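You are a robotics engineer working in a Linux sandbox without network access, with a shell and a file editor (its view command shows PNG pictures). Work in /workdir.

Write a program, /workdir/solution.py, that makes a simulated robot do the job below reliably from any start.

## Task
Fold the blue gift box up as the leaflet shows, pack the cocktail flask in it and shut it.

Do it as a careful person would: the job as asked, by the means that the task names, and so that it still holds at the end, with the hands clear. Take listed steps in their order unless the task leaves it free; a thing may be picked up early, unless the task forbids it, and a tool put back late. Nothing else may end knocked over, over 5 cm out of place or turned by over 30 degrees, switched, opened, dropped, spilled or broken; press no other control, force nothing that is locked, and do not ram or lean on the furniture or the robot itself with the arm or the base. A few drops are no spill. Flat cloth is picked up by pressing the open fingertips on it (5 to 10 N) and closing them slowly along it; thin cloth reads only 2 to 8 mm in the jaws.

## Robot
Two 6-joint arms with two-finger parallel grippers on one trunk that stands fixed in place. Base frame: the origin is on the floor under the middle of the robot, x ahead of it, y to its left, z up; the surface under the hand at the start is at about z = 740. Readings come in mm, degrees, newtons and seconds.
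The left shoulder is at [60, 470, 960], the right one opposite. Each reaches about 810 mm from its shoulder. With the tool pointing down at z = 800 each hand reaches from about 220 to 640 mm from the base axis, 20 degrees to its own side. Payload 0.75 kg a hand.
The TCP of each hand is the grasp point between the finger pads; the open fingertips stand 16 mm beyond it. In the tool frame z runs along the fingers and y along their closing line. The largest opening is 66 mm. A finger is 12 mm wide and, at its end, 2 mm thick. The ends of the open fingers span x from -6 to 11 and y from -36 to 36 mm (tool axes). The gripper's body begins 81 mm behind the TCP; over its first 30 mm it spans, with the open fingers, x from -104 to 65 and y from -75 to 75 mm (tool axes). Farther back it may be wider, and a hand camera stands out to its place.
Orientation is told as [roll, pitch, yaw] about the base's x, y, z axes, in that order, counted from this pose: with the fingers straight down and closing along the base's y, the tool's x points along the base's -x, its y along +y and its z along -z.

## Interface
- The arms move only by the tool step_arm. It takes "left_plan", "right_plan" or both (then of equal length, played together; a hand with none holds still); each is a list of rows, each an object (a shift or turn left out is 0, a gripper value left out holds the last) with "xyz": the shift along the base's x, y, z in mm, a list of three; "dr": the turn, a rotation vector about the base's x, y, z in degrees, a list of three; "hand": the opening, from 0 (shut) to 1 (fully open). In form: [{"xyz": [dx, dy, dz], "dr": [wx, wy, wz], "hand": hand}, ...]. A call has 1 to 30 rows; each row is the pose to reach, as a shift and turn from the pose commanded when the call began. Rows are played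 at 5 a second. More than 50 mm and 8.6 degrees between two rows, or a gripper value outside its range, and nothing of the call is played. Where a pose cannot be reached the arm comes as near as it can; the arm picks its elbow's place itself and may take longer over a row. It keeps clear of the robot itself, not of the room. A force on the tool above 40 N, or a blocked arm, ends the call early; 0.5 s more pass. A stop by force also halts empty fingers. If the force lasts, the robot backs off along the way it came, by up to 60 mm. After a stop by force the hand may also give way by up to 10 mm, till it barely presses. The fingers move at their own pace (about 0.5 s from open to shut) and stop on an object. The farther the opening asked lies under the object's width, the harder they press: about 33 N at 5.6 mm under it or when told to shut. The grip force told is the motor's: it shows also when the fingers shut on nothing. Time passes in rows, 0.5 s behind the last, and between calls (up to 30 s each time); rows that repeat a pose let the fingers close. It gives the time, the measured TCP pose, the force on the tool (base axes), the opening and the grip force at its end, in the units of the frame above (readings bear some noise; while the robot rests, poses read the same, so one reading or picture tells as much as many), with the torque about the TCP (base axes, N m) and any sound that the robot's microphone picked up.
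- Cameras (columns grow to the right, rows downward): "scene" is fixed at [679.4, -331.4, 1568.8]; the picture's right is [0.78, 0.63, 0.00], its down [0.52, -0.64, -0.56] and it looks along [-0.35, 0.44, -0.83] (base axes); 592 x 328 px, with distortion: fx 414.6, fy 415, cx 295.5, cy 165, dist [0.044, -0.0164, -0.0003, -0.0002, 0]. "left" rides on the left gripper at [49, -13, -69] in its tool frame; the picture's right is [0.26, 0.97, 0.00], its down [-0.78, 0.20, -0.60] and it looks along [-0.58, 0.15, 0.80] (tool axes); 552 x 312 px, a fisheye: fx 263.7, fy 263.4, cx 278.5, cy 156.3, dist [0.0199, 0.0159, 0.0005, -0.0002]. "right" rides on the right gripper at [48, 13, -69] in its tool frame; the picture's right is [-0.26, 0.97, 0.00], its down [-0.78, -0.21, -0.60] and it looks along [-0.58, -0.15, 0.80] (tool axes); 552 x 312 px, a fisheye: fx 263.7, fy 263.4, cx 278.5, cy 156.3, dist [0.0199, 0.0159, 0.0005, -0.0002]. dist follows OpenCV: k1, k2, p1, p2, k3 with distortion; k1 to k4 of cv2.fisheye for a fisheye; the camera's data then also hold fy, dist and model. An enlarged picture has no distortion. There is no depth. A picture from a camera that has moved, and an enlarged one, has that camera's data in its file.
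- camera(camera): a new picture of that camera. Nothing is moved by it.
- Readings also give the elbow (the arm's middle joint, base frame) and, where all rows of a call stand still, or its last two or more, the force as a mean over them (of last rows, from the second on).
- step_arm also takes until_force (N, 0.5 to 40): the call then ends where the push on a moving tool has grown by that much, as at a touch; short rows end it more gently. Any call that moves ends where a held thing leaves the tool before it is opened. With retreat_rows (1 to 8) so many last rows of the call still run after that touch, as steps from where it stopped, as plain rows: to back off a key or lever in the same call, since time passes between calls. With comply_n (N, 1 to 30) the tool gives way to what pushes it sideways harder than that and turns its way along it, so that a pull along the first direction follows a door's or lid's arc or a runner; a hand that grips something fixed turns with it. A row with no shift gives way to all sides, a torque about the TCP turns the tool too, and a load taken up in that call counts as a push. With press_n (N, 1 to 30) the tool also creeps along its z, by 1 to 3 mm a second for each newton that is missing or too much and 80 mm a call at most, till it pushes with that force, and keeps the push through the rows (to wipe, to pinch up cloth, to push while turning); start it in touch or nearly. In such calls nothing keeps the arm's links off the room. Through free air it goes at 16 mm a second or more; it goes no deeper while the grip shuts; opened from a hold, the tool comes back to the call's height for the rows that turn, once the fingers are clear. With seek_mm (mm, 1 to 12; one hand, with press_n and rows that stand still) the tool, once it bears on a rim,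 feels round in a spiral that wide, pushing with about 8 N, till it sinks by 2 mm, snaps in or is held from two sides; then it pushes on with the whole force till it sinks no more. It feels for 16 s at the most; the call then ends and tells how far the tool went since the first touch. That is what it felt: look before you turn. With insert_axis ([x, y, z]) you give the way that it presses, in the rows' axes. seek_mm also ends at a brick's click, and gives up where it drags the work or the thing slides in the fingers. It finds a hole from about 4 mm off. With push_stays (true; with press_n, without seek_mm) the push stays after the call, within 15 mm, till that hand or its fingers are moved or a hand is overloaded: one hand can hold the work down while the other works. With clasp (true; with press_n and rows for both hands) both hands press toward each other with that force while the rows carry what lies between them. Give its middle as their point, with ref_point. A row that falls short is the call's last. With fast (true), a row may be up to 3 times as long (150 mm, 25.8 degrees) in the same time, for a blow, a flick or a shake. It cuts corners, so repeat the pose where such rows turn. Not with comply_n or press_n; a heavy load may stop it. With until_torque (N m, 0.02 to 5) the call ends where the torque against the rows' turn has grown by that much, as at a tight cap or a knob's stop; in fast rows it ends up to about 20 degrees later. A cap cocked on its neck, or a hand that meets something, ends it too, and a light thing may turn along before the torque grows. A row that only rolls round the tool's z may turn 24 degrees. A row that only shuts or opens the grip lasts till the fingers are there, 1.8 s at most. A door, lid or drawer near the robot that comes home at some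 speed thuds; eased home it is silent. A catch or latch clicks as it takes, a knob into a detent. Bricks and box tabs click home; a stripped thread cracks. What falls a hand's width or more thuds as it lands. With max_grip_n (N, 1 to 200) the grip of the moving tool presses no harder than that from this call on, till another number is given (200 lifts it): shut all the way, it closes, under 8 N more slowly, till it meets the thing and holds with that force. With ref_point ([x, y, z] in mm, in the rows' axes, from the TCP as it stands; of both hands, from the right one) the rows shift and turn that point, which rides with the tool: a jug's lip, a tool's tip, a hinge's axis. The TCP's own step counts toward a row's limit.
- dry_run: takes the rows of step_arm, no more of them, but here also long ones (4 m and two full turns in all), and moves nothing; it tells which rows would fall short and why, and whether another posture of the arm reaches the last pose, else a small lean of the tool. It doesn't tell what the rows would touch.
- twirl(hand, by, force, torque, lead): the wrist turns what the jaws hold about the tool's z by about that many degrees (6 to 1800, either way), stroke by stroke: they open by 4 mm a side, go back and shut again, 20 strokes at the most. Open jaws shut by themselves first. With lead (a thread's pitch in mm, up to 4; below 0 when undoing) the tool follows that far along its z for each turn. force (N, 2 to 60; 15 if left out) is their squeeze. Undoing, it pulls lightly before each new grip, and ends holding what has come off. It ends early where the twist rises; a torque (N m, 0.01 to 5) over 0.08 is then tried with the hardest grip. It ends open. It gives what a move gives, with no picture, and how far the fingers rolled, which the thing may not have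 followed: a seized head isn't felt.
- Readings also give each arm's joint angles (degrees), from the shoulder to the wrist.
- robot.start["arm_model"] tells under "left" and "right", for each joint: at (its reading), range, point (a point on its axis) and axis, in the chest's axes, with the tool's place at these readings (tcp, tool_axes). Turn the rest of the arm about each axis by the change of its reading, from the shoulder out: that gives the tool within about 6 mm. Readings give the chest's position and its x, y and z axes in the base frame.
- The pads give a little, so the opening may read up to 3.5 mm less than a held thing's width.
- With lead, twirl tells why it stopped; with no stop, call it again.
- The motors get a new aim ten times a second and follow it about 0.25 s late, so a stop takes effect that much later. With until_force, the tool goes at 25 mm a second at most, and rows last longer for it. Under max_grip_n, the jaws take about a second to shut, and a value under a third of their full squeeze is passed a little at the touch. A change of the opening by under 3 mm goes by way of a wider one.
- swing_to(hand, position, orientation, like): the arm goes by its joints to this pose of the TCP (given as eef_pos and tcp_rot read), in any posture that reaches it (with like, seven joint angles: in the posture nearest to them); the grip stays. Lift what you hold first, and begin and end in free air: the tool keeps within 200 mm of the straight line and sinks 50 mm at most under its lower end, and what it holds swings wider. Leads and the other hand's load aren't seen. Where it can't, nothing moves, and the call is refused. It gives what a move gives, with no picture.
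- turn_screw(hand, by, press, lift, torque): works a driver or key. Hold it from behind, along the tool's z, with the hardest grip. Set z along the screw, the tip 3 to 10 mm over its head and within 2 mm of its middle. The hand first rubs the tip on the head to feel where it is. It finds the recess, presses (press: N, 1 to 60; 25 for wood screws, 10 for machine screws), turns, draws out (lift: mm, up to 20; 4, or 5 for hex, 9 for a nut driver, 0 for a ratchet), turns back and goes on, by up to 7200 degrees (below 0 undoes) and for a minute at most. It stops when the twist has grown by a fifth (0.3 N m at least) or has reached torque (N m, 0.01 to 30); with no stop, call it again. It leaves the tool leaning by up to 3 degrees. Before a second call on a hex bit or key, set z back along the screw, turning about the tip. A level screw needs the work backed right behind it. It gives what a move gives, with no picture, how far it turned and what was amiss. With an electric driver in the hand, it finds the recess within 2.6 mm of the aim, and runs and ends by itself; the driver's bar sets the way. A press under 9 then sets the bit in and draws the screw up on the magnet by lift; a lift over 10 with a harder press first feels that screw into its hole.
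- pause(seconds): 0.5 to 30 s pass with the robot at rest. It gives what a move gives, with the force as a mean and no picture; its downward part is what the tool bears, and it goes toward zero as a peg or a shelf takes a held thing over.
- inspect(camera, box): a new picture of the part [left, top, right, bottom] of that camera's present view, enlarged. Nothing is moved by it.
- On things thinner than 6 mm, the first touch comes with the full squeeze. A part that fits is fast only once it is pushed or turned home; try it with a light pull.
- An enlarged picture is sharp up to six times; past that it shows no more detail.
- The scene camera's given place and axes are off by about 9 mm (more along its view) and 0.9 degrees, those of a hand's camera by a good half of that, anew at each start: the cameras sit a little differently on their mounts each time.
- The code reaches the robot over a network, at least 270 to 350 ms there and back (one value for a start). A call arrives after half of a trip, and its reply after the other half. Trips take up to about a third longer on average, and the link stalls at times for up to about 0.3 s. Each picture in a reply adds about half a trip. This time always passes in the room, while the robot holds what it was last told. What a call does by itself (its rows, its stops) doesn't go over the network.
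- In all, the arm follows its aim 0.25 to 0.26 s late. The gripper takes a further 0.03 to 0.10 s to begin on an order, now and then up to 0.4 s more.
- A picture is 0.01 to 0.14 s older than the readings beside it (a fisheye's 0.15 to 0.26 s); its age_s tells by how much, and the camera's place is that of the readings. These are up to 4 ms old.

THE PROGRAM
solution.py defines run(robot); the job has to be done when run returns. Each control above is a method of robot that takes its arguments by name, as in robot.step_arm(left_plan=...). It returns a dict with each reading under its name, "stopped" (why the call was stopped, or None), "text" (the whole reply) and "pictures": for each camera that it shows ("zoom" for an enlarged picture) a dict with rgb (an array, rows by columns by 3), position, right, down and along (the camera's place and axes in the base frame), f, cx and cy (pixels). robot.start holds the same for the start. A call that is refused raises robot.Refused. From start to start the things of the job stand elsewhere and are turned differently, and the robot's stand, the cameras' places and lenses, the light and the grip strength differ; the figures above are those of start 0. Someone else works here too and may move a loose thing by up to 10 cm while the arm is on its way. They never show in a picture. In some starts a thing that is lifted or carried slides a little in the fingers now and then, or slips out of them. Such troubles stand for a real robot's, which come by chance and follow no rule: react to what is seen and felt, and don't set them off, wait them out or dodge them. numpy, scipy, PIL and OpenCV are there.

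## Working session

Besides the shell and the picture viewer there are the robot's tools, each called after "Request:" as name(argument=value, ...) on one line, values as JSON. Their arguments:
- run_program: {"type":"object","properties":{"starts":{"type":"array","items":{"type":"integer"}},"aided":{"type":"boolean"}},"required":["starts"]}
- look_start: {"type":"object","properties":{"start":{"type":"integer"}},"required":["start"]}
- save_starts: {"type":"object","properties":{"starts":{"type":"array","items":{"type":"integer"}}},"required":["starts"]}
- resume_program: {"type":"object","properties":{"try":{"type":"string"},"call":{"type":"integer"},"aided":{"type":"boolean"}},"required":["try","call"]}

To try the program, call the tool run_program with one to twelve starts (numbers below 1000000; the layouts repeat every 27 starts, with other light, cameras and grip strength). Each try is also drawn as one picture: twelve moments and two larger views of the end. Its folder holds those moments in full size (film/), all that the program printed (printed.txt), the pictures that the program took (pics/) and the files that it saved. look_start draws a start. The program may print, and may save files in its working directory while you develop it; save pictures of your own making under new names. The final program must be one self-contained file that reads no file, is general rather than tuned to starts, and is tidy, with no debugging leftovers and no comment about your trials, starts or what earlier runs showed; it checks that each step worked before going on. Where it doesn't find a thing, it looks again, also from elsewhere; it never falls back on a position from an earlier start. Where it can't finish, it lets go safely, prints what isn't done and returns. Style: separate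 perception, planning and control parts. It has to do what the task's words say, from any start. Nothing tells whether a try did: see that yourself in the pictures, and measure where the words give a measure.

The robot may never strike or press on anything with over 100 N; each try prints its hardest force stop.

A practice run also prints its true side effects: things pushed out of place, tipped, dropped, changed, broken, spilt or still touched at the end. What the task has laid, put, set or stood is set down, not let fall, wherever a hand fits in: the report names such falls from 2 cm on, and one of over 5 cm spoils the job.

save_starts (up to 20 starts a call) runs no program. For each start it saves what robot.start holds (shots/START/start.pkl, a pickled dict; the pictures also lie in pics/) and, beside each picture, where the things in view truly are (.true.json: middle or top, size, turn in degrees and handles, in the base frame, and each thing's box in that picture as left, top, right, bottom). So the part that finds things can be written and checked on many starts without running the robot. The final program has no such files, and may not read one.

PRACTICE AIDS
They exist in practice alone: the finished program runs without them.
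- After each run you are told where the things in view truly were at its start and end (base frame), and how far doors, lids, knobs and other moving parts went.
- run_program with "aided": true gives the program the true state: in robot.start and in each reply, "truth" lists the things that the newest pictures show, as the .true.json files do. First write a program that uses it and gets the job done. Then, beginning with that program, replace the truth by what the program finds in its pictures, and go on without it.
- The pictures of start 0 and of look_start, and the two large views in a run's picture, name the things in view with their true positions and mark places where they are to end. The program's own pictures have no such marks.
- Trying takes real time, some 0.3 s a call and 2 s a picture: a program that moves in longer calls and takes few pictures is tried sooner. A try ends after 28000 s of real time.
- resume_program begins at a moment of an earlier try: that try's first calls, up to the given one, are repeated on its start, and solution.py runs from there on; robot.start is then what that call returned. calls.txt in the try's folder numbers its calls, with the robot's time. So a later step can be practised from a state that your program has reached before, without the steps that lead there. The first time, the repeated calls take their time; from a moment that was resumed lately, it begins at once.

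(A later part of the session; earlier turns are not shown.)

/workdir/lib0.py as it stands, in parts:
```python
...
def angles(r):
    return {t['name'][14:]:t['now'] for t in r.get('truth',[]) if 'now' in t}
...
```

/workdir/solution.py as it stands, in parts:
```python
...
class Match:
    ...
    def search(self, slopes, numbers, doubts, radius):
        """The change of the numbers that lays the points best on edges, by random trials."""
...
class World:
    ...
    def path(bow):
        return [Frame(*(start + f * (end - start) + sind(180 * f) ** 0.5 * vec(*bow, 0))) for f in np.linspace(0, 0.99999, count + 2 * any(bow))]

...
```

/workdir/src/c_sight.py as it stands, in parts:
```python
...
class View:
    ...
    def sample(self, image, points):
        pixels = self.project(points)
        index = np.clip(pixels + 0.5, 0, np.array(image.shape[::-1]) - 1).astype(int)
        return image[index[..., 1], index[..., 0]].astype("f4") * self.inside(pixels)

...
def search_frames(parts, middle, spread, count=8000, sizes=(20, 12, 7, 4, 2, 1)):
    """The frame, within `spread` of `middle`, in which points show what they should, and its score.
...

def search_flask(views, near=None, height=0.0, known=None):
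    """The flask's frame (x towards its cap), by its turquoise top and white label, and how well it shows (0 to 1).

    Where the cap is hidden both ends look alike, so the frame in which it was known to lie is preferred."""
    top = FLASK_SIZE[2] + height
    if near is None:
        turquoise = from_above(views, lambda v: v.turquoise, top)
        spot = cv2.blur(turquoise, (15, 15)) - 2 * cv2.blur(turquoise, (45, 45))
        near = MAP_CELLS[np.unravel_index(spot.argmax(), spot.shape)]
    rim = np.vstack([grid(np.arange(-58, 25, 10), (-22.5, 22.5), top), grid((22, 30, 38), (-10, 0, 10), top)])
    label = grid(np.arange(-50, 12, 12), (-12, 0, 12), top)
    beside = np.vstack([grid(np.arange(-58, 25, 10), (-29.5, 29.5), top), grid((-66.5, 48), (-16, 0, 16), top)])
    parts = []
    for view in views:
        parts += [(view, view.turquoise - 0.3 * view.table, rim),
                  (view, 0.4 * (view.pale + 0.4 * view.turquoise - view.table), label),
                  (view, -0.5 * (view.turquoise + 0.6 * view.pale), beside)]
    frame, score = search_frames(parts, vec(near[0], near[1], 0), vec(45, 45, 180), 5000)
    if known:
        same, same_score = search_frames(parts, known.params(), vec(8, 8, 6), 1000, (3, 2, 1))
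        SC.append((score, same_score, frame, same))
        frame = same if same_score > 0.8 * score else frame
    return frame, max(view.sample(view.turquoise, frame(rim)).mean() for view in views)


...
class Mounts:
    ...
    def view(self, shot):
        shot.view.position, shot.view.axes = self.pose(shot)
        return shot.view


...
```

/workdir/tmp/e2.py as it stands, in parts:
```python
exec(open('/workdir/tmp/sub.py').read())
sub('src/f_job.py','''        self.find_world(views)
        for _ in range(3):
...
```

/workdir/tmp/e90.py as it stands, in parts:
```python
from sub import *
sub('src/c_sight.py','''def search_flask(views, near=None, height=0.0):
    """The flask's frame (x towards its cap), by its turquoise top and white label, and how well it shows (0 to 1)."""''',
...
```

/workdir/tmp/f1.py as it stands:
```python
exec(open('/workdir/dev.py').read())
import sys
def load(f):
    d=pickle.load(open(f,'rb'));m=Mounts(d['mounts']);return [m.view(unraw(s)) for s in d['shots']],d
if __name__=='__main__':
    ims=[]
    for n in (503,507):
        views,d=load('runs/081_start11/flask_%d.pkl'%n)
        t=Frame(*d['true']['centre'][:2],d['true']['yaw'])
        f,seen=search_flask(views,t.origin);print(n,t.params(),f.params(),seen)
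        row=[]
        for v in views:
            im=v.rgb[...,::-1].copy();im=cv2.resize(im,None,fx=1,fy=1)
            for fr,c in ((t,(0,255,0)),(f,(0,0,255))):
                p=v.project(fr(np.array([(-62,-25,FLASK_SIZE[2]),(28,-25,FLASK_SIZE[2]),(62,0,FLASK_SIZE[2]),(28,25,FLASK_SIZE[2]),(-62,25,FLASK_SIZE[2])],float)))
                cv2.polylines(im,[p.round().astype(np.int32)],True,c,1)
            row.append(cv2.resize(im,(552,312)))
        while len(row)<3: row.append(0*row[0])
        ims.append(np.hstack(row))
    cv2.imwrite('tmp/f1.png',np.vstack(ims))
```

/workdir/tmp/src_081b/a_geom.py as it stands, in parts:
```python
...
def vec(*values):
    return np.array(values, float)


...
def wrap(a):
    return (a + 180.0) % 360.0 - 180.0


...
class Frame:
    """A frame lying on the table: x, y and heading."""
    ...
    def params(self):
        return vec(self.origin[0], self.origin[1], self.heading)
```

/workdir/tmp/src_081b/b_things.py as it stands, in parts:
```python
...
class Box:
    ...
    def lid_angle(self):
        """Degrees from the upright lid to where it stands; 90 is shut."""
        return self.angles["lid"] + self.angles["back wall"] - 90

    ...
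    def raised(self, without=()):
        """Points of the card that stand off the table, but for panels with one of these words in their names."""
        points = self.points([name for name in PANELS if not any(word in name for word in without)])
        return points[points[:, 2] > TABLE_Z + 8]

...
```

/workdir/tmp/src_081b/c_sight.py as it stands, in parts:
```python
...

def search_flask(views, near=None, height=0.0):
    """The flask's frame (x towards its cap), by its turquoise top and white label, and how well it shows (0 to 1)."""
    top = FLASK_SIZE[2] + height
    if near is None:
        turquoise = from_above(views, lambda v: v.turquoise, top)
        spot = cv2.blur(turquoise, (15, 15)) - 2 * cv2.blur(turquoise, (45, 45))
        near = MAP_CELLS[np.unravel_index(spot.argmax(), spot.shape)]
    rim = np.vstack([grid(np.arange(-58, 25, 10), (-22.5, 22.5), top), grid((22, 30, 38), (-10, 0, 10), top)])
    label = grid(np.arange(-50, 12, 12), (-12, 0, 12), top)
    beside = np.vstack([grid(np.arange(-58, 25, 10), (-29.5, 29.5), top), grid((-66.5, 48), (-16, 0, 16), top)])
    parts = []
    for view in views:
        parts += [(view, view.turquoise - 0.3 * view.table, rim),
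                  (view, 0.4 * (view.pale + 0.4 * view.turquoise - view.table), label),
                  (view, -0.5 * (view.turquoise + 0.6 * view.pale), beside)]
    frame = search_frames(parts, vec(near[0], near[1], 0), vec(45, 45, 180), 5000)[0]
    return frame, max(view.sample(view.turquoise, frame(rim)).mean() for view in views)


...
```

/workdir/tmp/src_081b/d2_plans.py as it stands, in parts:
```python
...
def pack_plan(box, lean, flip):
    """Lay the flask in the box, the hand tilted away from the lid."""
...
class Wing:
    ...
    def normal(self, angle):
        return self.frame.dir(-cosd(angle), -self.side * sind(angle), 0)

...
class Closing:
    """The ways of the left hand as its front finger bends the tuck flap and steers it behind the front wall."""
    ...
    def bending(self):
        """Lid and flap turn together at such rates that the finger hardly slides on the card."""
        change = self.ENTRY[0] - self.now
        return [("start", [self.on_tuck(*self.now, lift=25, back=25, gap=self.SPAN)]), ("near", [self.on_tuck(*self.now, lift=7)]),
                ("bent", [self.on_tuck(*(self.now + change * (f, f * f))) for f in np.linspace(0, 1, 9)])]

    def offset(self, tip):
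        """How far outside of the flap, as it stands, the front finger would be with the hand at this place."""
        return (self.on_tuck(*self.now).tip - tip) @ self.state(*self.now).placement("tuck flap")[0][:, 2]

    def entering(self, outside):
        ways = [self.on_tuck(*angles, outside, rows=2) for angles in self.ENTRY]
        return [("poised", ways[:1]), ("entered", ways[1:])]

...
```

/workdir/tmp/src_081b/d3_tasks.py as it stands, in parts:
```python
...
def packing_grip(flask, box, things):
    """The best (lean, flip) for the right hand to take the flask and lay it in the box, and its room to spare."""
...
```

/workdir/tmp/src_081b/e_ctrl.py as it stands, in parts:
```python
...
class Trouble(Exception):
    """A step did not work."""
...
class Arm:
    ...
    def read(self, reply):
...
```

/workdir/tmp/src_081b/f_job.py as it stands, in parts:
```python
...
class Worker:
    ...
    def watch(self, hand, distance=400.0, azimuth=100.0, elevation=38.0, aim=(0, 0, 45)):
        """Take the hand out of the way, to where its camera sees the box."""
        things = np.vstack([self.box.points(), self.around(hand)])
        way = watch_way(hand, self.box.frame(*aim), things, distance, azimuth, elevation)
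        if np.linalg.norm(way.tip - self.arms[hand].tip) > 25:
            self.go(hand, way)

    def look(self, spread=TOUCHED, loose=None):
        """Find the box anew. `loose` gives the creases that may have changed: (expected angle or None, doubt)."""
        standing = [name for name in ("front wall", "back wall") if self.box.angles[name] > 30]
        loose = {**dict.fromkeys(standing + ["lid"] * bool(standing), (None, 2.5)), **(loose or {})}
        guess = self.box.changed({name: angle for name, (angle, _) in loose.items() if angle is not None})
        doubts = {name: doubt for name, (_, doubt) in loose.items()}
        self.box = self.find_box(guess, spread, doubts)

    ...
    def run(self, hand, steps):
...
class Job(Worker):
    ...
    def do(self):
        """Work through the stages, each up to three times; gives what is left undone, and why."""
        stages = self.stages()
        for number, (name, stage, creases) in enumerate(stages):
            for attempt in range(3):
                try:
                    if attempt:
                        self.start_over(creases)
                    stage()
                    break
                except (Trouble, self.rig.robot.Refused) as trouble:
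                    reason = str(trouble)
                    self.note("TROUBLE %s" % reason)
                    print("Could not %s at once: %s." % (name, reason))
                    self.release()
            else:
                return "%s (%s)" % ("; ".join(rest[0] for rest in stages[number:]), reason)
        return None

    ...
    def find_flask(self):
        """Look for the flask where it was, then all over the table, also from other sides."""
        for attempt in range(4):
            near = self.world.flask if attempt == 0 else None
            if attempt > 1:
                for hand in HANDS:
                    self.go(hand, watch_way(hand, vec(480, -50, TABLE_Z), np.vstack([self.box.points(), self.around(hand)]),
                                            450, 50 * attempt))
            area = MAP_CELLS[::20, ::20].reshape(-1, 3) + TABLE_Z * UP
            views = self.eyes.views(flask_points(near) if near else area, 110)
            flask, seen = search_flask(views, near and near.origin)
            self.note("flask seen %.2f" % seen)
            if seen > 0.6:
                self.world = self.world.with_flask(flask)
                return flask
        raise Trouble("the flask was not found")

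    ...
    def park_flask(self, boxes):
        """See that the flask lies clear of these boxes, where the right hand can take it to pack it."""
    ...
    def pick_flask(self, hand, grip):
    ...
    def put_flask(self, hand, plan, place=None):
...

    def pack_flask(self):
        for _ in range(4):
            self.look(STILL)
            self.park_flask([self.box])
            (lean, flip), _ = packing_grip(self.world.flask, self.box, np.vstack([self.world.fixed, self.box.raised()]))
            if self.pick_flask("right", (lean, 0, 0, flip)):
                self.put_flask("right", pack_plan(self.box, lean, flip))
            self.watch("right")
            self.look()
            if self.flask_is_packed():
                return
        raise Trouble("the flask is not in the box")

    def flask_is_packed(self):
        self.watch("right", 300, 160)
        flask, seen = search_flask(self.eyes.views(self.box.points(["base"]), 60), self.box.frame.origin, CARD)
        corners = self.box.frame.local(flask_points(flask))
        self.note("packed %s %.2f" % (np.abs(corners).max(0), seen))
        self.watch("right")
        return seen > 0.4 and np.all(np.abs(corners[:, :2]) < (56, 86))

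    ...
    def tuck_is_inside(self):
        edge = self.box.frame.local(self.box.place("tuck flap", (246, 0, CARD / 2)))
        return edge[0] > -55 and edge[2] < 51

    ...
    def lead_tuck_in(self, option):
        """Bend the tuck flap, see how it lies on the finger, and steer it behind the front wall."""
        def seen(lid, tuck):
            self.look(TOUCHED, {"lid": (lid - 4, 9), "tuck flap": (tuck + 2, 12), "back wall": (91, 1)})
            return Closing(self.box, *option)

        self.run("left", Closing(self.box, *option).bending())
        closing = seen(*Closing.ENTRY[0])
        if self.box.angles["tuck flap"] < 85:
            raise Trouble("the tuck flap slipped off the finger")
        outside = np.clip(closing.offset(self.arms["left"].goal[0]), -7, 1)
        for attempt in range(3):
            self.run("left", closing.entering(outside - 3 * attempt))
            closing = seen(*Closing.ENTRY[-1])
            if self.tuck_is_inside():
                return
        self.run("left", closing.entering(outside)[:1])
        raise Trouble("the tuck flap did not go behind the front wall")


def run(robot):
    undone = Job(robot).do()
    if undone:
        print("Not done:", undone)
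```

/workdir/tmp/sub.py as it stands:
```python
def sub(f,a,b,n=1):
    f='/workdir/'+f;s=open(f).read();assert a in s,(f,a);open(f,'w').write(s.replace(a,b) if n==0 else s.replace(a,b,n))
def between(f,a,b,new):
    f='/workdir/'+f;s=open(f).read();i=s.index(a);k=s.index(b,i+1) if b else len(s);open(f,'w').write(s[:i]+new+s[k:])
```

```bash
cd /workdir; sed -n '/== shut_lid/,$p' runs/081_start12/log.txt | cut -c1-210; for s in 1 6 8 11 15 17 20 21 23 24 26; do echo S$s; sed -n '/== shut_lid/,$p' runs/081_start$s/log.txt | grep -A3 " bent l" | tail -4 | cut -c1-150; done
```

```text
== shut_lid call 476 t=899
476 (18, -1) room 2  
480 LOOK slr [-0.4  1.5 -0.2] fw+2 bw-0 l-0 0.4s  
481 start l [ 47.  38. 242.] e[ 0.2  0.2 -0.2] 0.1 F[-11.   9.  -4.] g43.8/0.1 
482 near l [ 48.  12. 168.] e[-0.  -1.2  1.9] 0.4 F[ 3. -0.  4.] g43.8/0.1 
483 gripped l [ 48.  12. 167.] e[-0.1 -1.2  0.9] 0.2 F[ 2. -1.  6.] g2.0/22.1 
484 half l [ 46.  12. 161.] e[ 0.  -1.9  1.2] 0.5 F[ 2. -1. 15.] g2.0/22.8 tf=57 t=4 
487 folded l [ 46.  12. 149.] e[-0.6 -1.6  0.9] 0.2 F[-1.  2. 15.] g2.1/22.2 rwt=90 bw=90 l=-2 tf=107 x=428 t=2 
488 back l [ 28.  11. 159.] e[-4.  -2.2  0.4] 0.3 F[ 0. -2.  6.] g2.1/22.0 l=7 tf=56 x=426 t=0 
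489 bent l [-18.  11. 140.] e[-4.8 -2.3 -4. ] 1.0 F[-1. -1. 11.] g2.3/21.9 l=35 tf=36 
490 eased l [ 23.  11. 158.] e[-2.8 -1.7  0.5] 0.4 F[-1.  0.  0.] g2.0/22.0 l=10 tf=55 y=49 
491 free l [ 27.  13. 159.] e[1.5 0.4 1. ] 0.2 F[ 1. -2. -4.] g26.0/0.1 
492 off l [-19.  26. 176.] e[ 0.7 -1.8  0.9] 0.4 F[ 4. -8. -4.] g26.0/0.1 
497 LOOK slr [-0.8  1.2 -0.1] fw+2 bw-0 l-0 tf+0 1.3s  
497 (0, 52, 120) room 2  
501 LOOK slr [-0.1  0.4  0.1] fw+2 bw+0 l-0 0.2s  
502 start r [  78. -117.   67.] e[-0.7  0.2  0.4] 0.1 F[-9. -4.  4.] g0.0/17.4 
503 near r [ 77. -69.  30.] e[-0.4  0.7  0.5] 0.3 F[-7. -5.  4.] g0.0/17.3 
504 behind r [ 69. -72.  27.] e[ 1.3 -4.1 -3.2] 0.7 F[11.  6. -8.] g0.0/17.1 x=424 h=0 
504 (-40, 20) room 5  
508 LOOK slr [0.  0.3 0. ] fw+1 bw-0 l+0 0.2s  
509 start l [ 18. -32. 220.] e[-0.1 -1.4 -0.8] 0.3 F[ 10. -13.   2.] g46.0/0.1 
510 near l [ 28. -38. 181.] e[2.7 1.6 0.4] 0.4 F[ 0. -2.  4.] g46.0/0.0 
511 bent l [-21. -42.  96.] e[ 0.7 -1.5  1. ] 0.6 F[ 0. -2.  7.] g43.6/2.2 bw=92 l=46 tf=108 
514 LOOK slr [-0.2  0.6  0.1] fw+1 bw-1 l+1 tf-1 0.8s  y=51 
515 poised l [ -2. -40. 105.] e[9.7 2.1 9.1] 2.0 F[ 4. -4.  3.] g46.6/9.8 l=26 tf=75 x=416 y=54 h=-3 
516 entered l [  4. -41. 107.] e[0. 0. 0.] 0.0 F[ 1. -1.  0.] g46.2/0.1 l=22 tf=65 x=411 stopped in row 1 (left hand): the held thing left the tool; the commanded pose is now the measured one
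517 entered l [  9. -41.  81.] e[20.1  1.7 18.8] 3.6 F[ 2.  1. 16.] g48.2/9.5 l=29 tf=78 
520 LOOK slr [0.  0.2 0.1] fw+1 bw-0 l+1 tf-48 0.6s  
521 poised l [ 22. -42.  90.] e[0. 0. 0.] 0.0 F[-7.  7.  4.] g45.6/0.1 l=18 x=378 y=60 stopped in row 3 (left hand): the held thing left the tool; the commanded pose is now the measured one
522 poised l [ 21. -42.  89.] e[ 6.5  2.4 -5.4] 0.7 F[ 7. -7. -3.] g45.5/0.1 
523 entered l [ 17. -45.  70.] e[14.1 -1.2  8. ] 2.4 F[ 2. -1. 14.] g46.8/5.5 l=27 tf=106 x=384 
526 agreeing 0.19  
529 LOOK slr [-0.4  0.1  0.5] fw+1 bw-1 l+2 tf-1 2.1s  
530 poised l [ 17. -44.  77.] e[0. 0. 0.] 0.0 F[-5.  5.  5.] g46.5/1.6 l=23 tf=92 x=372 y=64 h=-6 stopped in row 4 (left hand): the held thing left the tool; the commanded pose is now the measured one
531 poised l [ 13. -43.  86.] e[ 6.3  3.8 -7.4] 0.9 F[ 8. -8. -5.] g45.9/0.2 tf=71 x=365 y=68 
532 entered l [ 17. -46.  70.] e[17.2  1.   8.6] 2.3 F[ 5. -2. 14.] g47.1/5.7 l=26 tf=100 
535 LOOK slr [0.2 0.2 0. ] fw+1 bw-1 l+1 tf-20 0.8s  
536 poised l [ 19. -45.  75.] e[0. 0. 0.] 0.0 F[-7.  7.  4.] g45.8/1.0 l=22 tf=93 x=348 y=75 h=-12 stopped in row 4 (left hand): the held thing left the tool; the commanded pose is now the measured one
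537 poised l [ 13. -44.  90.] e[ 7.3  3.5 -5.7] 0.7 F[ 7. -7. -4.] g45.6/0.1 tf=66 x=346 y=77 h=-14 
537 TROUBLE the tuck flap did not go behind the front wall  
547 LOOK slr [-0.6  1.5 -0.1] fw+2 bw-1 l+1 tf-0 2.0s  
== shut_lid call 547 t=1018
547 (0, 52, 120) room 3  
551 LOOK slr [-0.4  0.7 -0.1] fw+1 bw-0 l+1 0.3s  
552 start r [  76. -119.   62.] e[-2.4 -1.9 -4.7] 0.7 F[ 2.  3. -3.] g0.0/16.9 
553 near r [ 77. -70.  30.] e[ 1.1 -0.8  0.4] 0.3 F[-3. -7.  5.] g0.0/16.7 
554 behind r [ 70. -70.  29.] e[ 3.2 -1.5 -1.2] 0.5 F[ 5.  6. -7.] g0.0/16.5 x=343 y=79 
554 (-40, 14) room 5  
558 LOOK slr [-0.1  0.6  0.3] fw+1 bw-1 l+1 0.2s  h=-16 
559 start l [ -6. -33. 201.] e[ 2.2  0.4 -0.6] 0.3 F[ 8. -8. -0.] g45.5/0.1 
560 near l [  1. -40. 160.] e[ 1.4 -0.7 -1. ] 0.2 F[ 1. -1.  3.] g45.5/0.0 
561 bent l [-21. -39.  95.] e[-0.4  0.6  0.5] 0.3 F[-0. -2.  7.] g46.0/0.7 l=46 tf=106 
564 LOOK slr [-0.   0.7  0.1] fw+1 bw-1 l+1 tf-1 0.6s  
565 poised l [-21. -39.  95.] e[-1.4  0.1 -0. ] 0.2 F[-7.  4.  5.] g46.1/1.3 
566 entered l [-27. -41.  64.] e[-0.1 -1.6  3. ] 0.6 F[-0. -1.  7.] g46.7/3.0 l=73 tf=104 
569 LOOK slr [-0.1  0.7  0.2] fw+1 bw-1 l+0 tf-3 0.8s  
570 loose l [-31. -41.  63.] e[-2.4  1.9 -4.6] 1.0 F[-5.  4.  4.] g45.8/0.9 l=81 tf=95 y=82 
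571 shut l [-31. -39.  58.] e[-1.3  3.7 -2.3] 0.9 F[-10.   5.  14.] g44.4/0.0 l=91 tf=88 x=341 
572 held l [-31. -39.  58.] e[-1.5  3.7 -2.2] 1.1 F[-1.  0.  9.] g44.7/0.0 
573 off l [-19. -24. 128.] e[-0.7  0.8 -2.4] 0.4 F[ 1. -1. -5.] g45.5/0.1 
580 LOOK slr [0.2 1.2 0. ] fw+1 bw-0 l-1 1.6s  
END DONE
S1
544 bent l [-22. -40.  98.] e[-0.3  0.3  2.9] 0.3 F[-1. -1.  6.] g46.1/0.4 l=45 tf=104 h=-1 
547 LOOK slr [-0.   0.7 -0.1] fw+1 bw-0 l+1 tf+0 0.7s  
548 poised l [-21. -40.  97.] e[-1.  -1.   1.7] 0.4 F[ 0. -2.  1.] g46.1/1.8 
549 entered l [-26. -43.  67.] e[ 0.9 -3.5  5.7] 1.1 F[-1. -1.  7.] g46.7/3.1 l=70 tf=106 
S6
512 bent l [-21. -42.  98.] e[-0.  -0.9  2.4] 0.3 F[-1. -1.  7.] g46.4/1.5 tf=106 l=44 x=428 
515 LOOK slr [-0.1  0.3  0.2] fw+1 bw-0 l+0 tf-0 0.7s  
516 poised l [-21. -42.  97.] e[-0.7 -1.9  1.7] 0.4 F[  5. -11.  -1.] g46.4/1.2 
517 entered l [-26. -43.  68.] e[ 0.9 -3.2  6.3] 0.9 F[-1. -2.  6.] g46.7/3.3 l=69 
S8
510 bent l [-23. -44.  99.] e[-1.1 -2.7  3.3] 0.5 F[-1. -1.  6.] g46.1/0.4 l=48 tf=102 h=-2 
513 LOOK slr [-0.1 -0.   0.7] fw+1 bw-1 l+1 tf-1 0.6s  x=427 y=50 
514 poised l [-23. -44.  96.] e[-3.4 -4.   1.4] 0.5 F[-7.  7.  4.] g46.1/1.4 tf=104 
515 entered l [-26. -46.  70.] e[-0.6 -5.8  8. ] 1.2 F[-1. -1.  7.] g46.8/2.4 l=69 
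S11
783 bent l [-19. -41.  98.] e[ 2.3 -1.3  2.5] 0.7 F[-2.  0.  6.] g46.2/1.1 l=46 tf=108 
786 LOOK slr [-0.1  0.9  0.4] fw+1 bw-0 l+1 tf+1 0.6s  
787 poised l [-18. -41.  98.] e[ 3.  -1.2  2.3] 0.8 F[  7. -10.  -0.] g46.2/1.2 
788 entered l [-25. -43.  68.] e[ 2.3 -4.2  5.9] 1.5 F[-1. -2.  7.] g46.8/2.9 l=71 tf=106 
S15
496 bent l [-20. -40.  98.] e[1.5 0.7 2.4] 0.4 F[-0. -1.  6.] g46.4/1.8 bw=92 l=43 tf=108 
499 LOOK slr [-0.4  0.6 -0.1] fw+0 bw-1 l+1 tf-2 0.7s  
500 poised l [-21. -39.  96.] e[0.8 0.2 0.9] 0.5 F[  6. -10.  -2.] g46.4/1.6 
501 entered l [-25. -42.  67.] e[ 1.9 -2.1  5.7] 1.0 F[-2. -0.  7.] g46.7/2.6 l=69 
S17
532 bent l [-19. -40.  98.] e[1.4 0.1 3.2] 0.5 F[-2. -1.  6.] g46.2/1.5 l=44 bw=92 tf=107 
535 LOOK slr [0.1 1.2 0.3] fw+0 bw-0 l-0 tf-0 0.7s  
536 poised l [-20. -40.  98.] e[ 1.2 -1.   2.1] 0.7 F[ 5. -9. -1.] g46.2/1.4 
537 entered l [-27. -41.  66.] e[ 0.1 -1.9  4.5] 0.9 F[-1. -1.  7.] g46.5/2.8 l=72 tf=104 
S20
527 bent l [-21. -38.  97.] e[-0.1 -0.1  1.9] 0.5 F[-3.  1.  6.] g46.2/1.1 l=46 tf=106 
530 LOOK slr [0.1 2.  0.3] fw+0 bw-0 l+1 tf-1 0.7s  
531 poised l [-19. -39.  97.] e[ 0.9 -0.9  2. ] 0.5 F[-7.  7.  3.] g46.2/1.1 tf=109 
532 entered l [-25. -41.  68.] e[ 1.  -3.   5.8] 1.1 F[-2. -1.  9.] g46.8/3.2 l=70 
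S21
544 bent l [-22. -44.  97.] e[-0.  -1.2  1.2] 0.4 F[-3.  1.  6.] g46.4/1.9 bw=92 l=45 tf=105 x=429 y=51 
547 LOOK slr [0.8 0.2 0.1] fw-1 bw+0 l-0 tf-1 0.6s  
548 poised l [-20. -43.  98.] e[ 0.6 -2.3  2.8] 0.7 F[  6. -12.  -1.] g44.4/1.8 tf=109 h=-3 
549 entered l [-23. -44.  66.] e[ 2.4 -2.5  3.8] 1.0 F[-1. -1.  6.] g45.8/2.6 l=71 tf=113 
S23
516 bent l [-19. -38.  98.] e[2.8 1.8 2.2] 0.4 F[-0. -2.  6.] g46.3/1.4 l=42 tf=109 
519 LOOK slr [-0.2  0.1 -0. ] fw+1 bw-0 l+0 tf+1 0.7s  
520 poised l [-18. -38.  97.] e[3.4 1.6 1.4] 0.5 F[ 5. -8.  0.] g46.3/1.0 
521 entered l [-24. -41.  67.] e[ 3.6 -0.9  5.6] 0.9 F[-2.  1.  8.] g46.8/2.9 l=68 
S24
515 bent l [-20. -42.  97.] e[ 0.4 -0.9  1.5] 0.4 F[-3.  2.  7.] g46.3/1.4 tf=108 l=44 x=431 h=-2 
518 LOOK slr [-1.1  0.3 -0.4] fw+4 bw-1 l+1 tf-1 0.6s  
519 poised l [-20. -41.  97.] e[ 1.6 -1.4  2.3] 0.8 F[  6. -10.  -2.] g46.3/1.2 
520 entered l [-23. -43.  69.] e[ 3.7 -3.3  7.3] 0.9 F[-0. -1.  8.] g46.8/2.9 tf=111 l=67 
S26
500 bent l [-20. -43.  98.] e[-0.1 -1.   3.1] 0.7 F[-2. -0.  7.] g46.4/1.8 l=44 tf=107 x=429 h=-2 
503 LOOK slr [ 0.1  0.1 -0.3] fw+5 bw-0 l+1 tf-0 0.7s  
504 poised l [-20. -42.  98.] e[-0.3 -2.2  2.5] 0.4 F[  6. -11.  -1.] g46.4/0.8 
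505 entered l [-25. -42.  69.] e[ 0.8 -2.4  6.9] 1.2 F[-0. -1.  9.] g46.7/2.9 l=69 
```

```bash
cd /workdir; grep -E "^ *(509|510|511|515|516)\b" runs/081_start12/calls.txt | cut -c1-900; cat src/e_ctrl.py
```

```text
509 968.7 s step_arm
510 970.3 s step_arm
511 974.1 s step_arm
515 978.4 s step_arm
516 979.4 s step_arm
# ----------------------------------------------------------------------------
# Control: arms that follow true fingertip poses in spite of offsets and friction
# ----------------------------------------------------------------------------
FRICTION = np.radians([0.16, 0.78, 0.39, 0.18, 0.18, 0.2])
STIFFNESS = 1000.0 * vec(90, 240, 250, 25, 70, 12)
SAG = np.radians([0.0, -2.25, -1.65, -9.0, -4.0, 0.0]) / 1000.0
BIAS_STEP, OVERREACH, ASTRAY = np.radians([0.9, 8, 10])
ROWS_PER_CALL = 30


class Trouble(Exception):
    """A step did not work."""


def rows_between(hand, first, second):
    """How many rows the robot needs from one set of joint angles to another."""
    (a, a_axes), (b, b_axes) = forward(hand, first), forward(hand, second)
    return 1 + int(max(np.linalg.norm(b - a) / 46.0, np.linalg.norm(turn_of(b_axes @ a_axes.T)) / 8.3))


class Arm:
    def __init__(self, hand):
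        self.hand = hand
        self.build = Build(hand)
        self.bias = np.zeros(6)
        self.slip = np.zeros(6)
        self.push = np.zeros(6)
        self.q = self.gap = self.command = self.goal = self.q_goal = self.q_command = self.load = None
        self.sure = False

    def read(self, reply):
        q = np.radians(np.delete(reply[self.hand + "_joint angles"], 2))
        q[[0, 3, 5]] *= -SIDE[self.hand]
        axes = from_rpy(reply[self.hand + "_tcp_rot"])
        self.read_pose = np.asarray(reply[self.hand + "_eef_pos"]) + TIP * axes[:, 2], axes
        tip, model_axes = forward(self.hand, q)
        weight = vec(1, 1, 1, 60, 60, 60)
        error = np.r_[self.read_pose[0] - TIP * axes[:, 2] - tip + TIP * model_axes[:, 2],
                      np.radians(turn_of(axes @ model_axes.T))] * weight
        jac = jacobian(self.hand, q) * weight[:, None]
        self.q = q + np.linalg.solve(jac.T @ jac + 60.0 ** 2 * np.eye(6), jac.T @ error)
        self.gap = reply[self.hand + "_finger_gap"]
        self.force = np.asarray(reply[self.hand + "_ft_force"])

    @property
    def pose(self):
        return self.build.pose(self.q)

    @property
    def offset(self):
        return self.build.offset

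    @property
    def tip(self):
        return self.pose[0]

    @property
    def shape(self):
        return Shape(self.hand, self.q + self.offset, self.gap)

    def restart(self, command=None):
        """Forget the goal, after the robot has set the commanded pose itself."""
        self.sure = command is not None
        self.command = command or forward(self.hand, self.q + self.sag(self.q))
        self.q_command = inverse(self.hand, *self.command, self.q)
        self.goal, self.q_goal = self.pose, self.q.copy()
        self.push = np.zeros(6)
        self.slip = np.clip((self.q_command - self.q - self.sag(self.q)) / FRICTION, -1, 1)

    def calibrate(self, build):
        self.build, self.goal = build, build.pose(self.q_goal)

    def sag(self, q):
        jac = jacobian(self.hand, q)
        centre = -125.0 * forward(self.hand, q)[1][:, 2]
        return -SAG * (jac[2] + np.cross(jac[3:].T, centre)[:, 2]) + self.bias

    def joints_for(self, tip, axes, near):
        q = inverse(self.hand, *self.build.inward(tip, axes), near + self.offset)
        if q is None or np.max([JOINT_MIN - (q - self.offset), q - self.offset - JOINT_MAX]) > OVERREACH:
            raise Trouble("the %s arm cannot reach %s" % (self.hand, np.round(tip)))
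        return np.clip(q - self.offset, JOINT_MIN + 2 * FRICTION, JOINT_MAX - 2 * FRICTION)

    def commands(self, rows, free):
        """Joint commands for rows of (tip, axes, gap, push), led by friction, sag and load."""
        out, last, slip = [], self.q if free else self.q_goal, self.slip
        for tip, axes, gap, push, lead, joints in rows:
            q = self.joints_for(tip, axes, last) if joints is None else joints - self.offset
            load = jacobian(self.hand, q).T @ push / STIFFNESS
            slip = lead * np.clip(slip + (q - last) / (0.08 * FRICTION), -1, 1)
            out.append((q + self.sag(q) + load + slip * FRICTION, q, slip, gap))
            last = q
        return out

    def learn(self, q_before):
        """Update the joint bias from a move through free air."""
        lead = self.q_command - self.q - self.sag(self.q)
        moved = (self.q - q_before) * self.slip > np.radians(0.12)
        rest = lead - np.clip(lead, -FRICTION, FRICTION)
        self.bias += np.clip(np.where(moved, 0.6 * (lead - self.slip * FRICTION), 0.8 * rest), -BIAS_STEP, BIAS_STEP)

    def stiffness(self, direction):
        """Newtons for each mm that the fingertips are pushed that way."""
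        return 1 / ((direction @ jacobian(self.hand, self.q)[:3]) ** 2 / STIFFNESS).sum()


class Rig:
    """Both arms and the link to the robot."""

    def __init__(self, robot):
        self.robot = robot
        self.arms = {hand: Arm(hand) for hand in HANDS}
        self.clicks = 0
        self.take(robot.start)
        for arm in self.arms.values():
            arm.restart()

    def take(self, reply):
        self.reply = reply
        if "left_eef_pos" in reply:
            for arm in self.arms.values():
                arm.read(reply)
        return reply

    def call(self, name, **arguments):
        reply = self.take(getattr(self.robot, name)(**arguments))
        if reply.get("stopped"):
            for arm in self.arms.values():
                arm.restart()
        self.clicks += any(line.startswith("heard") and "click" in line for line in reply["text"].splitlines())
        return reply

    def grip(self, hand, gap, rows=3, **options):
        """Move the fingers alone."""
        self.call("step_arm", **{hand + "_plan": [{"hand": gap / MAX_GAP}] * rows}, **options)
        return not self.reply["stopped"]

    def swing(self, hand, joints):
        """Go by the joints, through free air, to true joint angles; this also fixes the commanded pose."""
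        arm = self.arms[hand]
        q = joints - arm.offset
        command = forward(hand, q + arm.sag(q))
        angles = np.degrees(q)
        angles[[0, 3, 5]] *= -SIDE[hand]
        self.call("swing_to", hand=hand, position=(command[0] - TIP * command[1][:, 2]).tolist(),
                  orientation=to_rpy(command[1]).tolist(), like=np.insert(angles, 2, 0.0).tolist())
        arm.restart(None if self.reply["stopped"] else command)

    def rows_for(self, paths, step, swivel):
        rows = {hand: [] for hand in paths}
        state = {hand: (*self.arms[hand].goal, None, self.arms[hand].push) for hand in paths}
        for i in range(max(len(path) for path in paths.values())):
            legs, count = {}, 1
            for hand, path in paths.items():
                way, (tip, axes, gap, push) = path[min(i, len(path) - 1)], state[hand]
                state[hand] = (tip if way.tip is None else np.asarray(way.tip, float),
                               axes if way.axes is None else way.axes, way.gap, way.push)
                shift, spin = state[hand][0] - tip, turn_of(state[hand][1] @ axes.T)
                legs[hand] = tip, axes, push, shift, spin, not way.rest
                count = max(count, way.rows if i < len(path) else 1, int(np.ceil(np.linalg.norm(shift) / step - 0.01)),
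                            int(np.ceil(np.linalg.norm(spin) / swivel - 0.01)))
            for hand, (tip, axes, push, shift, spin, lead) in legs.items():
                for f in np.arange(1, count + 1) / count:
                    rows[hand].append((tip + f * shift, turn(f * spin) @ axes, state[hand][2],
                                       push + f * (state[hand][3] - push), lead, None))
        return rows

    def move(self, paths, step=25.0, swivel=5.0, free=(), **options):
        """Run both hands' waypoints together. `free` names the hands that touch nothing."""
        paths = {h: p if isinstance(p, list) else [p] for h, p in paths.items()}
        return self.play(self.rows_for(paths, step, swivel), free, **options)

    def play(self, rows, free, **options):
        """Send rows to the robot; False if it stopped on the way."""
        arms = [self.arms[hand] for hand in rows]
        commands = [arm.commands(rows[arm.hand], arm.hand in free) for arm in arms]
        steps, last = [], [arm.q_command for arm in arms]
        for row in zip(*commands):
            count = max(rows_between(arm.hand, q, c[0]) for arm, q, c in zip(arms, last, row))
            steps += [[(q + (c[0] - q) * k / count, c[3]) for q, c in zip(last, row)] for k in range(1, count + 1)]
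            last = [c[0] for c in row]
        before = [c[-2][1] if len(c) > 1 else arm.q for arm, c in zip(arms, commands)]
        for first in range(0, len(steps), ROWS_PER_CALL):
            part = steps[first:first + ROWS_PER_CALL]
            plans = {arm.hand + "_plan": [self.row(arm, *step[i]) for step in part] for i, arm in enumerate(arms)}
            reply = self.call("step_arm", **plans, **options)
            astray = any(np.all(np.abs(arm.q - q)[[3, 5]] > ASTRAY) for arm, (q, _) in zip(arms, part[-1]))
            if reply["stopped"] or astray or "out of reach" in reply["text"]:
                for arm in arms:
                    arm.restart()
                return False
            for arm, (q, _) in zip(arms, part[-1]):
                arm.q_command, arm.command = q, forward(arm.hand, q)
        for arm, path, q_before in zip(arms, commands, before):
            arm.goal, arm.push = rows[arm.hand][-1][:2], rows[arm.hand][-1][3]
            arm.q_goal, arm.slip = path[-1][1:3]
            if arm.hand in free and arm.sure:
                arm.learn(q_before)
        return True

    def bear(self, hand, force):
        """Press down with this force on what the fingertips stand on."""
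        arm = self.arms[hand]
        self.move({hand: Way(vec(*arm.goal[0][:2], arm.tip[2]), arm.goal[1], push=-force * UP, rest=True, rows=2)})

    def insist(self, hand, tip, axes, push=(0, 0, 0), times=2, most=8.0):
        """Aim beyond a pose by as much as the soft joints fall short of it."""
        arm = self.arms[hand]
        for _ in range(times):
            miss, twist = tip - arm.tip, turn_of(axes @ arm.pose[1].T)
            aim = arm.goal[0] + miss * min(1, most / (np.linalg.norm(miss) + 1e-6))
            self.move({hand: Way(aim, turn(twist) @ arm.goal[1], push=push, rows=2)})

    def travel(self, hand, way, things, bend=1, **options):
        """Go to a waypoint through free air, round the things and the other arm."""
        arm = self.arms[hand]
        if not arm.sure:
            self.swing(hand, arm.q + arm.offset)
        end = posture(hand, *arm.build.inward(way.tip, way.axes), bend, -4)
        gap = arm.gap if way.gap is None else way.gap
        line = None if end is None else plan_route(hand, arm.q_goal + arm.offset, end, gap,
                                                   self.arms[OTHER[hand]].shape, things, arm.load)
        if line is None:
            raise Trouble("no free way for the %s arm to %s" % (hand, np.round(way.tip)))
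        if line[-1][4] * arm.q[4] < 0:
            straight = [i for i, q in enumerate(line) if abs(abs(q[4]) - BENT_WRIST) < 1e-6]
            self.follow(hand, line[:straight[0] + 1], None, **options)
            self.swing(hand, line[straight[-1]])
            line = line[straight[-1]:]
        self.follow(hand, line, way.gap, **options)

    def follow(self, hand, line, gap, **options):
        arm = self.arms[hand]
        rows = [(*arm.build.pose(q - arm.offset), gap if 3 * i >= len(line) - 1 else None, np.zeros(6), True, q)
                for i, q in enumerate(line)]
        if not self.play({hand: rows}, [hand], **options):
            raise Trouble("the %s arm was stopped on its way" % hand)

    @staticmethod
    def row(arm, q, gap):
        tip, axes = forward(arm.hand, q)
        shift = tip - TIP * axes[:, 2] - arm.command[0] + TIP * arm.command[1][:, 2]
        row = {"xyz": shift.tolist(), "dr": turn_of(axes @ arm.command[1].T).tolist()}
        if gap is not None:
            row["hand"] = float(np.clip(gap / MAX_GAP, 0, 1))
        return row
```

```bash
cd /workdir; cp tmp/src_081b/c_sight.py src/; cat > tmp/e91.py <<'E'
from sub import *
sub('src/c_sight.py','''def search_flask(views, near=None, height=0.0):
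    """The flask's frame (x towards its cap), by its turquoise top and white label, and how well it shows (0 to 1)."""''',
'''def search_flask(views, near=None, height=0.0, known=None):
    """The flask's frame (x towards its cap), by its turquoise top and white label, and how well it shows (0 to 1).

    Where the cap is hidden both ends look alike; then it is taken to point as in the `known` frame."""''')
sub('src/c_sight.py','''    frame = search_frames(parts, vec(near[0], near[1], 0), vec(45, 45, 180), 5000)[0]
''','''    frame, score = search_frames(parts, vec(near[0], near[1], 0), vec(45, 45, 180), 5000)
    if known and abs(wrap(frame.heading - known.heading)) > 90:
        unturned, its_score = search_frames(parts, known.params(), vec(45, 45, 30), 2000)
        frame = unturned if its_score > 0.88 * score else frame
''')
sub('src/f_job.py','search_flask(views, near and near.origin)','search_flask(views, near and near.origin, known=near)')
between('src/f_job.py','    def pack_flask(self):','    def flask_is_packed','''    def pack_flask(self):
        for _ in range(6):
            self.look()
            if self.world.flask is None and self.flask_is_packed():
                return
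            self.park_flask([self.box])
            (lean, flip), _ = packing_grip(self.world.flask, self.box, np.vstack([self.world.fixed, self.box.raised()]))
            if self.pick_flask("right", (lean, 0, 0, flip)):
                self.put_flask("right", pack_plan(self.box, lean, flip))
            self.watch("right")
        raise Trouble("the flask is not in the box")

''')
between('src/f_job.py','''        self.run("left", Closing(self.box, *option).bending())''','''        self.run("left", closing.entering(outside)[:1])''','''        def expect(on_finger):
            if not on_finger:
                raise Trouble("the tuck flap slipped off the finger")

        arm = self.arms["left"]
        self.run("left", Closing(self.box, *option).bending())
        closing = seen(*Closing.ENTRY[0])
        expect(self.box.angles["tuck flap"] > 85)
        outside = np.clip(closing.offset(arm.goal[0]), -7, 1)
        for attempt in range(3):
            poised, entered = closing.entering(outside - 3 * attempt)
            self.run("left", [poised])
            expect(np.linalg.norm(arm.tip - poised[1][0].tip) < 9)
            self.run("left", [entered])
            closing = seen(*Closing.ENTRY[-1])
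            if self.tuck_is_inside():
                return
            expect(self.box.lid_angle() > 45)
''')
sub('src/f_job.py','each up to three times','each up to four times')
sub('src/f_job.py','''            for attempt in range(3):
                try:''','''            for attempt in range(4):
                try:''')
E
(cd tmp; python3 e91.py)
cat > tmp/f2.py <<'E'
exec(open('/workdir/tmp/f1.py').read().split("if __name__")[0])
rng=np.random.default_rng(int(sys.argv[1]));n=0
for f in sorted(glob.glob('runs/081_*/flask_*.pkl')+glob.glob('runs/077_*/flask_*.pkl'))[int(sys.argv[1])::2]:
    views,d=load(f)
    if not d['true']: continue
    t=Frame(*d['true']['centre'][:2],d['true']['yaw']);n+=1
    def err(a): e=a.params()-t.params();return round(np.hypot(*e[:2])),round(wrap(e[2]))
    k=Frame(*(t.params()+rng.normal(size=3)*(2,2,2)))
    fr,seen=search_flask(views,k.origin,known=k)
    k=Frame(*t(-38,0,0)[:2],t.heading+180)
    fr2,seen2=search_flask(views,k.origin,known=k)
    if max(err(fr)[0],err(fr2)[0])>9 or seen<.65: print(f[5:],err(fr),'%.2f'%seen,'| wrong prior',err(fr2),'%.2f'%seen2,flush=True)
print(n)
E
export OMP_NUM_THREADS=1; (timeout 200 python3 tmp/f2.py 0 > tmp/f2a.txt & timeout 200 python3 tmp/f2.py 1 > tmp/f2b.txt; wait); cat tmp/f2a.txt tmp/f2b.txt; (python3 mock.py 2 | tail -2 & python3 mock.py 14 | tail -2; wait); cat build.py
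```

```text
077_start0/flask_439.pkl (2, 0) 0.89 | wrong prior (37, 178) 0.78
081_start11/flask_503.pkl (6, 1) 1.00 | wrong prior (33, -180) 0.77
081_start11/flask_523.pkl (6, 0) 0.99 | wrong prior (32, 179) 0.78
081_start11/flask_543.pkl (6, 0) 1.00 | wrong prior (42, 180) 0.78
081_start11/flask_563.pkl (5, 0) 0.99 | wrong prior (31, 179) 0.78
081_start11/flask_586.pkl (6, 0) 1.00 | wrong prior (33, 180) 0.78
081_start11/flask_606.pkl (6, -1) 1.00 | wrong prior (41, -180) 0.78
081_start11/flask_626.pkl (6, 1) 1.00 | wrong prior (33, -180) 0.78
081_start11/flask_646.pkl (6, 0) 1.00 | wrong prior (42, -180) 0.78
081_start20/flask_071.pkl (7, 0) 0.76 | wrong prior (40, -180) 0.76
081_start21/flask_411.pkl (2, 0) 0.78 | wrong prior (29, 179) 0.74
081_start23/flask_371.pkl (10, 5) 0.69 | wrong prior (10, 5) 0.69
71
077_start18/flask_054.pkl (1, -2) 0.81 | wrong prior (37, -180) 0.78
077_start19/flask_394.pkl (3, 1) 0.68 | wrong prior (25, -179) 0.69
077_start25/flask_442.pkl (2, 1) 0.78 | wrong prior (37, -180) 0.74
081_start11/flask_507.pkl (6, 0) 0.75 | wrong prior (42, -180) 0.75
081_start11/flask_527.pkl (6, 3) 0.68 | wrong prior (42, 180) 0.75
081_start11/flask_547.pkl (6, -1) 0.72 | wrong prior (42, 179) 0.76
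081_start11/flask_567.pkl (6, 2) 0.69 | wrong prior (42, 180) 0.74
081_start11/flask_590.pkl (7, 2) 0.75 | wrong prior (42, -179) 0.76
081_start11/flask_610.pkl (6, -1) 0.73 | wrong prior (41, 180) 0.75
081_start11/flask_630.pkl (6, 0) 0.74 | wrong prior (42, 180) 0.76
081_start11/flask_650.pkl (6, 1) 0.79 | wrong prior (41, 179) 0.76
081_start12/flask_055.pkl (5, 2) 0.66 | wrong prior (30, -178) 0.67
081_start20/flask_394.pkl (4, -1) 0.72 | wrong prior (34, 178) 0.72
081_start21/flask_073.pkl (2, 0) 0.90 | wrong prior (35, 179) 0.78
081_start26/flask_367.pkl (6, -1) 0.76 | wrong prior (40, -179) 0.89
71
shut_lid DONE 31 s real
MOCK 14: 362 calls 855 s
shut_lid DONE 31 s real
MOCK 2: 370 calls 878 s
# python3 build.py [OUT]: the self-contained program from src/*.py
import glob,re,sys
HEAD='''"""Folds the gift box as its leaflet shows, packs the flask in it and shuts the lid.

The parts, in order: geometry, models of the things, perception, planning, control, and the job itself.
"""
'''
text='\n\n\n'.join(open(f).read().strip('\n') for f in sorted(glob.glob('/workdir/src/*.py')))+'\n'
text=''.join(l for l in text.splitlines(True) if not l.strip().startswith('self.note('))
text=text.replace('    calibrate = staticmethod(calibrate)\n\n','').replace('self.calibrate(shots','calibrate(shots')
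assert 'note' not in text
compile(text,'solution.py','exec')
open(sys.argv[1] if len(sys.argv)>1 else '/workdir/solution.py','w').write(HEAD+text)
print(len(text.splitlines()),'lines; longest',max(map(len,text.splitlines())))
```

```bash
cd /workdir; cat > tmp/e92.py <<'E'
from sub import *
between('src/c_sight.py','    frame, score = search_frames(parts, vec(near[0]','def search_leaflet','''
    def shown(frame):
        return max(view.sample(view.turquoise, frame(rim)).mean() for view in views)

    found, score = search_frames(parts, vec(near[0], near[1], 0), vec(45, 45, 180), 5000)
    if known and abs(wrap(found.heading - known.heading)) > 90 and shown(found) < 0.95:
        unturned, its_score = search_frames(parts, known.params(), vec(45, 45, 30), 2000)
        found = unturned if its_score > 0.88 * score else found
    return found, shown(found)


''')
E
(cd tmp; python3 e92.py); export OMP_NUM_THREADS=1; (timeout 200 python3 tmp/f2.py 0 > tmp/f2a.txt & timeout 200 python3 tmp/f2.py 1 > tmp/f2b.txt; wait); cat tmp/f2a.txt tmp/f2b.txt | cut -d'|' -f1 | grep -v start11 | tr '\n' ';'; grep -c start11 tmp/f2a.txt; python3 build.py; python3 -m pyflakes solution.py 2>&1 | head; python3 - <<'E'
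import importlib.util,pickle
s=importlib.util.spec_from_file_location('sol','/workdir/solution.py');m=importlib.util.module_from_spec(s);s.loader.exec_module(m);print('import ok')
E
cp -r src tmp/src_082; cp solution.py tmp/solution_082.py
```

```text
077_start0/flask_439.pkl (2, 0) 0.89 ;081_start20/flask_071.pkl (7, 0) 0.76 ;081_start21/flask_411.pkl (2, 0) 0.78 ;081_start23/flask_371.pkl (10, 5) 0.69 ;71;077_start18/flask_054.pkl (1, -2) 0.81 ;077_start19/flask_394.pkl (3, 1) 0.68 ;077_start25/flask_442.pkl (2, 1) 0.78 ;081_start12/flask_055.pkl (5, 2) 0.66 ;081_start20/flask_394.pkl (4, -1) 0.72 ;081_start21/flask_073.pkl (2, 0) 0.90 ;081_start26/flask_367.pkl (6, -1) 0.76 ;71;0
2560 lines; longest 145
python3.13: No module named pyflakes
import ok
```

```bash
cd /workdir; cat > tmp/lint.py <<'E'
import importlib.util,dis,builtins,re,collections
src=open('/workdir/solution.py').read()
s=importlib.util.spec_from_file_location('sol','/workdir/solution.py');m=importlib.util.module_from_spec(s);s.loader.exec_module(m)
def walk(c):
    for i in dis.get_instructions(c):
        if i.opname=='LOAD_GLOBAL' and not hasattr(m,i.argval) and not hasattr(builtins,i.argval): print('undefined',i.argval,c.co_name)
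    for k in c.co_consts:
        if hasattr(k,'co_code'): walk(k)
walk(compile(src,'s','exec'))
words=collections.Counter(re.findall(r'\w+',src))
print('unused',[w for w in set(re.findall(r'(?:def|class) (\w+)',src))|set(re.findall(r'\b[A-Z][A-Z_]{2,}\b',src))|{k for k in vars(m) if not k.startswith('_')} if words[w]<2])
print([l for l in src.split('\n') if re.search(r'open\(|pickle|glob|truth|print\(',l)])
E
python3 tmp/lint.py; head -20 solution.py
```

```text
unused ['__call__', 'BORDER_REPLICATE', 'least_squares', 'INTER_LINEAR', 'map_coordinates', 'MORPH_OPEN', 'INTER_AREA']
['    def footprint(self):', '        gap = cdist(box.footprint()[:, :2], near[:, :2]).min()', '                    print("Could not %s at once: %s." % (name, reason))', '        print("Not done:", undone)']
"""Folds the gift box as its leaflet shows, packs the flask in it and shuts the lid.

The parts, in order: geometry, models of the things, perception, planning, control, and the job itself.
"""
from contextlib import suppress
from functools import lru_cache, partial
from itertools import product

import numpy as np
import cv2
from scipy.ndimage import map_coordinates
from scipy.optimize import least_squares
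from scipy.spatial.distance import cdist
from scipy.spatial.transform import Rotation

# ----------------------------------------------------------------------------
# Geometry and kinematics (mm; angles in degrees unless they are joint angles)
# ----------------------------------------------------------------------------
HANDS = ("left", "right")
SIDE = {"left": 1, "right": -1}
```

```bash
cd /workdir; grep -n "least_squares\|map_coordinates" devtools.py mock.py dev.py | head -3; sed -i '/^from scipy.ndimage import map_coordinates/d;/^from scipy.optimize import least_squares/d' src/a_geom.py; python3 - <<'E'
import sys;sys.path.insert(0,'tmp')
from sub import *
sub('src/a_geom.py','import numpy as np\nimport cv2\n','import cv2\nimport numpy as np\n')
E
python3 build.py; python3 tmp/lint.py; rm -r tmp/src_082; cp -r src tmp/src_082; cp solution.py tmp/solution_082.py; df -h /workdir | tail -1
```

```text
2558 lines; longest 145
unused ['MORPH_OPEN', 'INTER_AREA', 'INTER_LINEAR', '__call__', 'BORDER_REPLICATE']
['    def footprint(self):', '        gap = cdist(box.footprint()[:, :2], near[:, :2]).min()', '                    print("Could not %s at once: %s." % (name, reason))', '        print("Not done:", undone)']
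/dev/vda        252G  6.1G   76G   8% /
```

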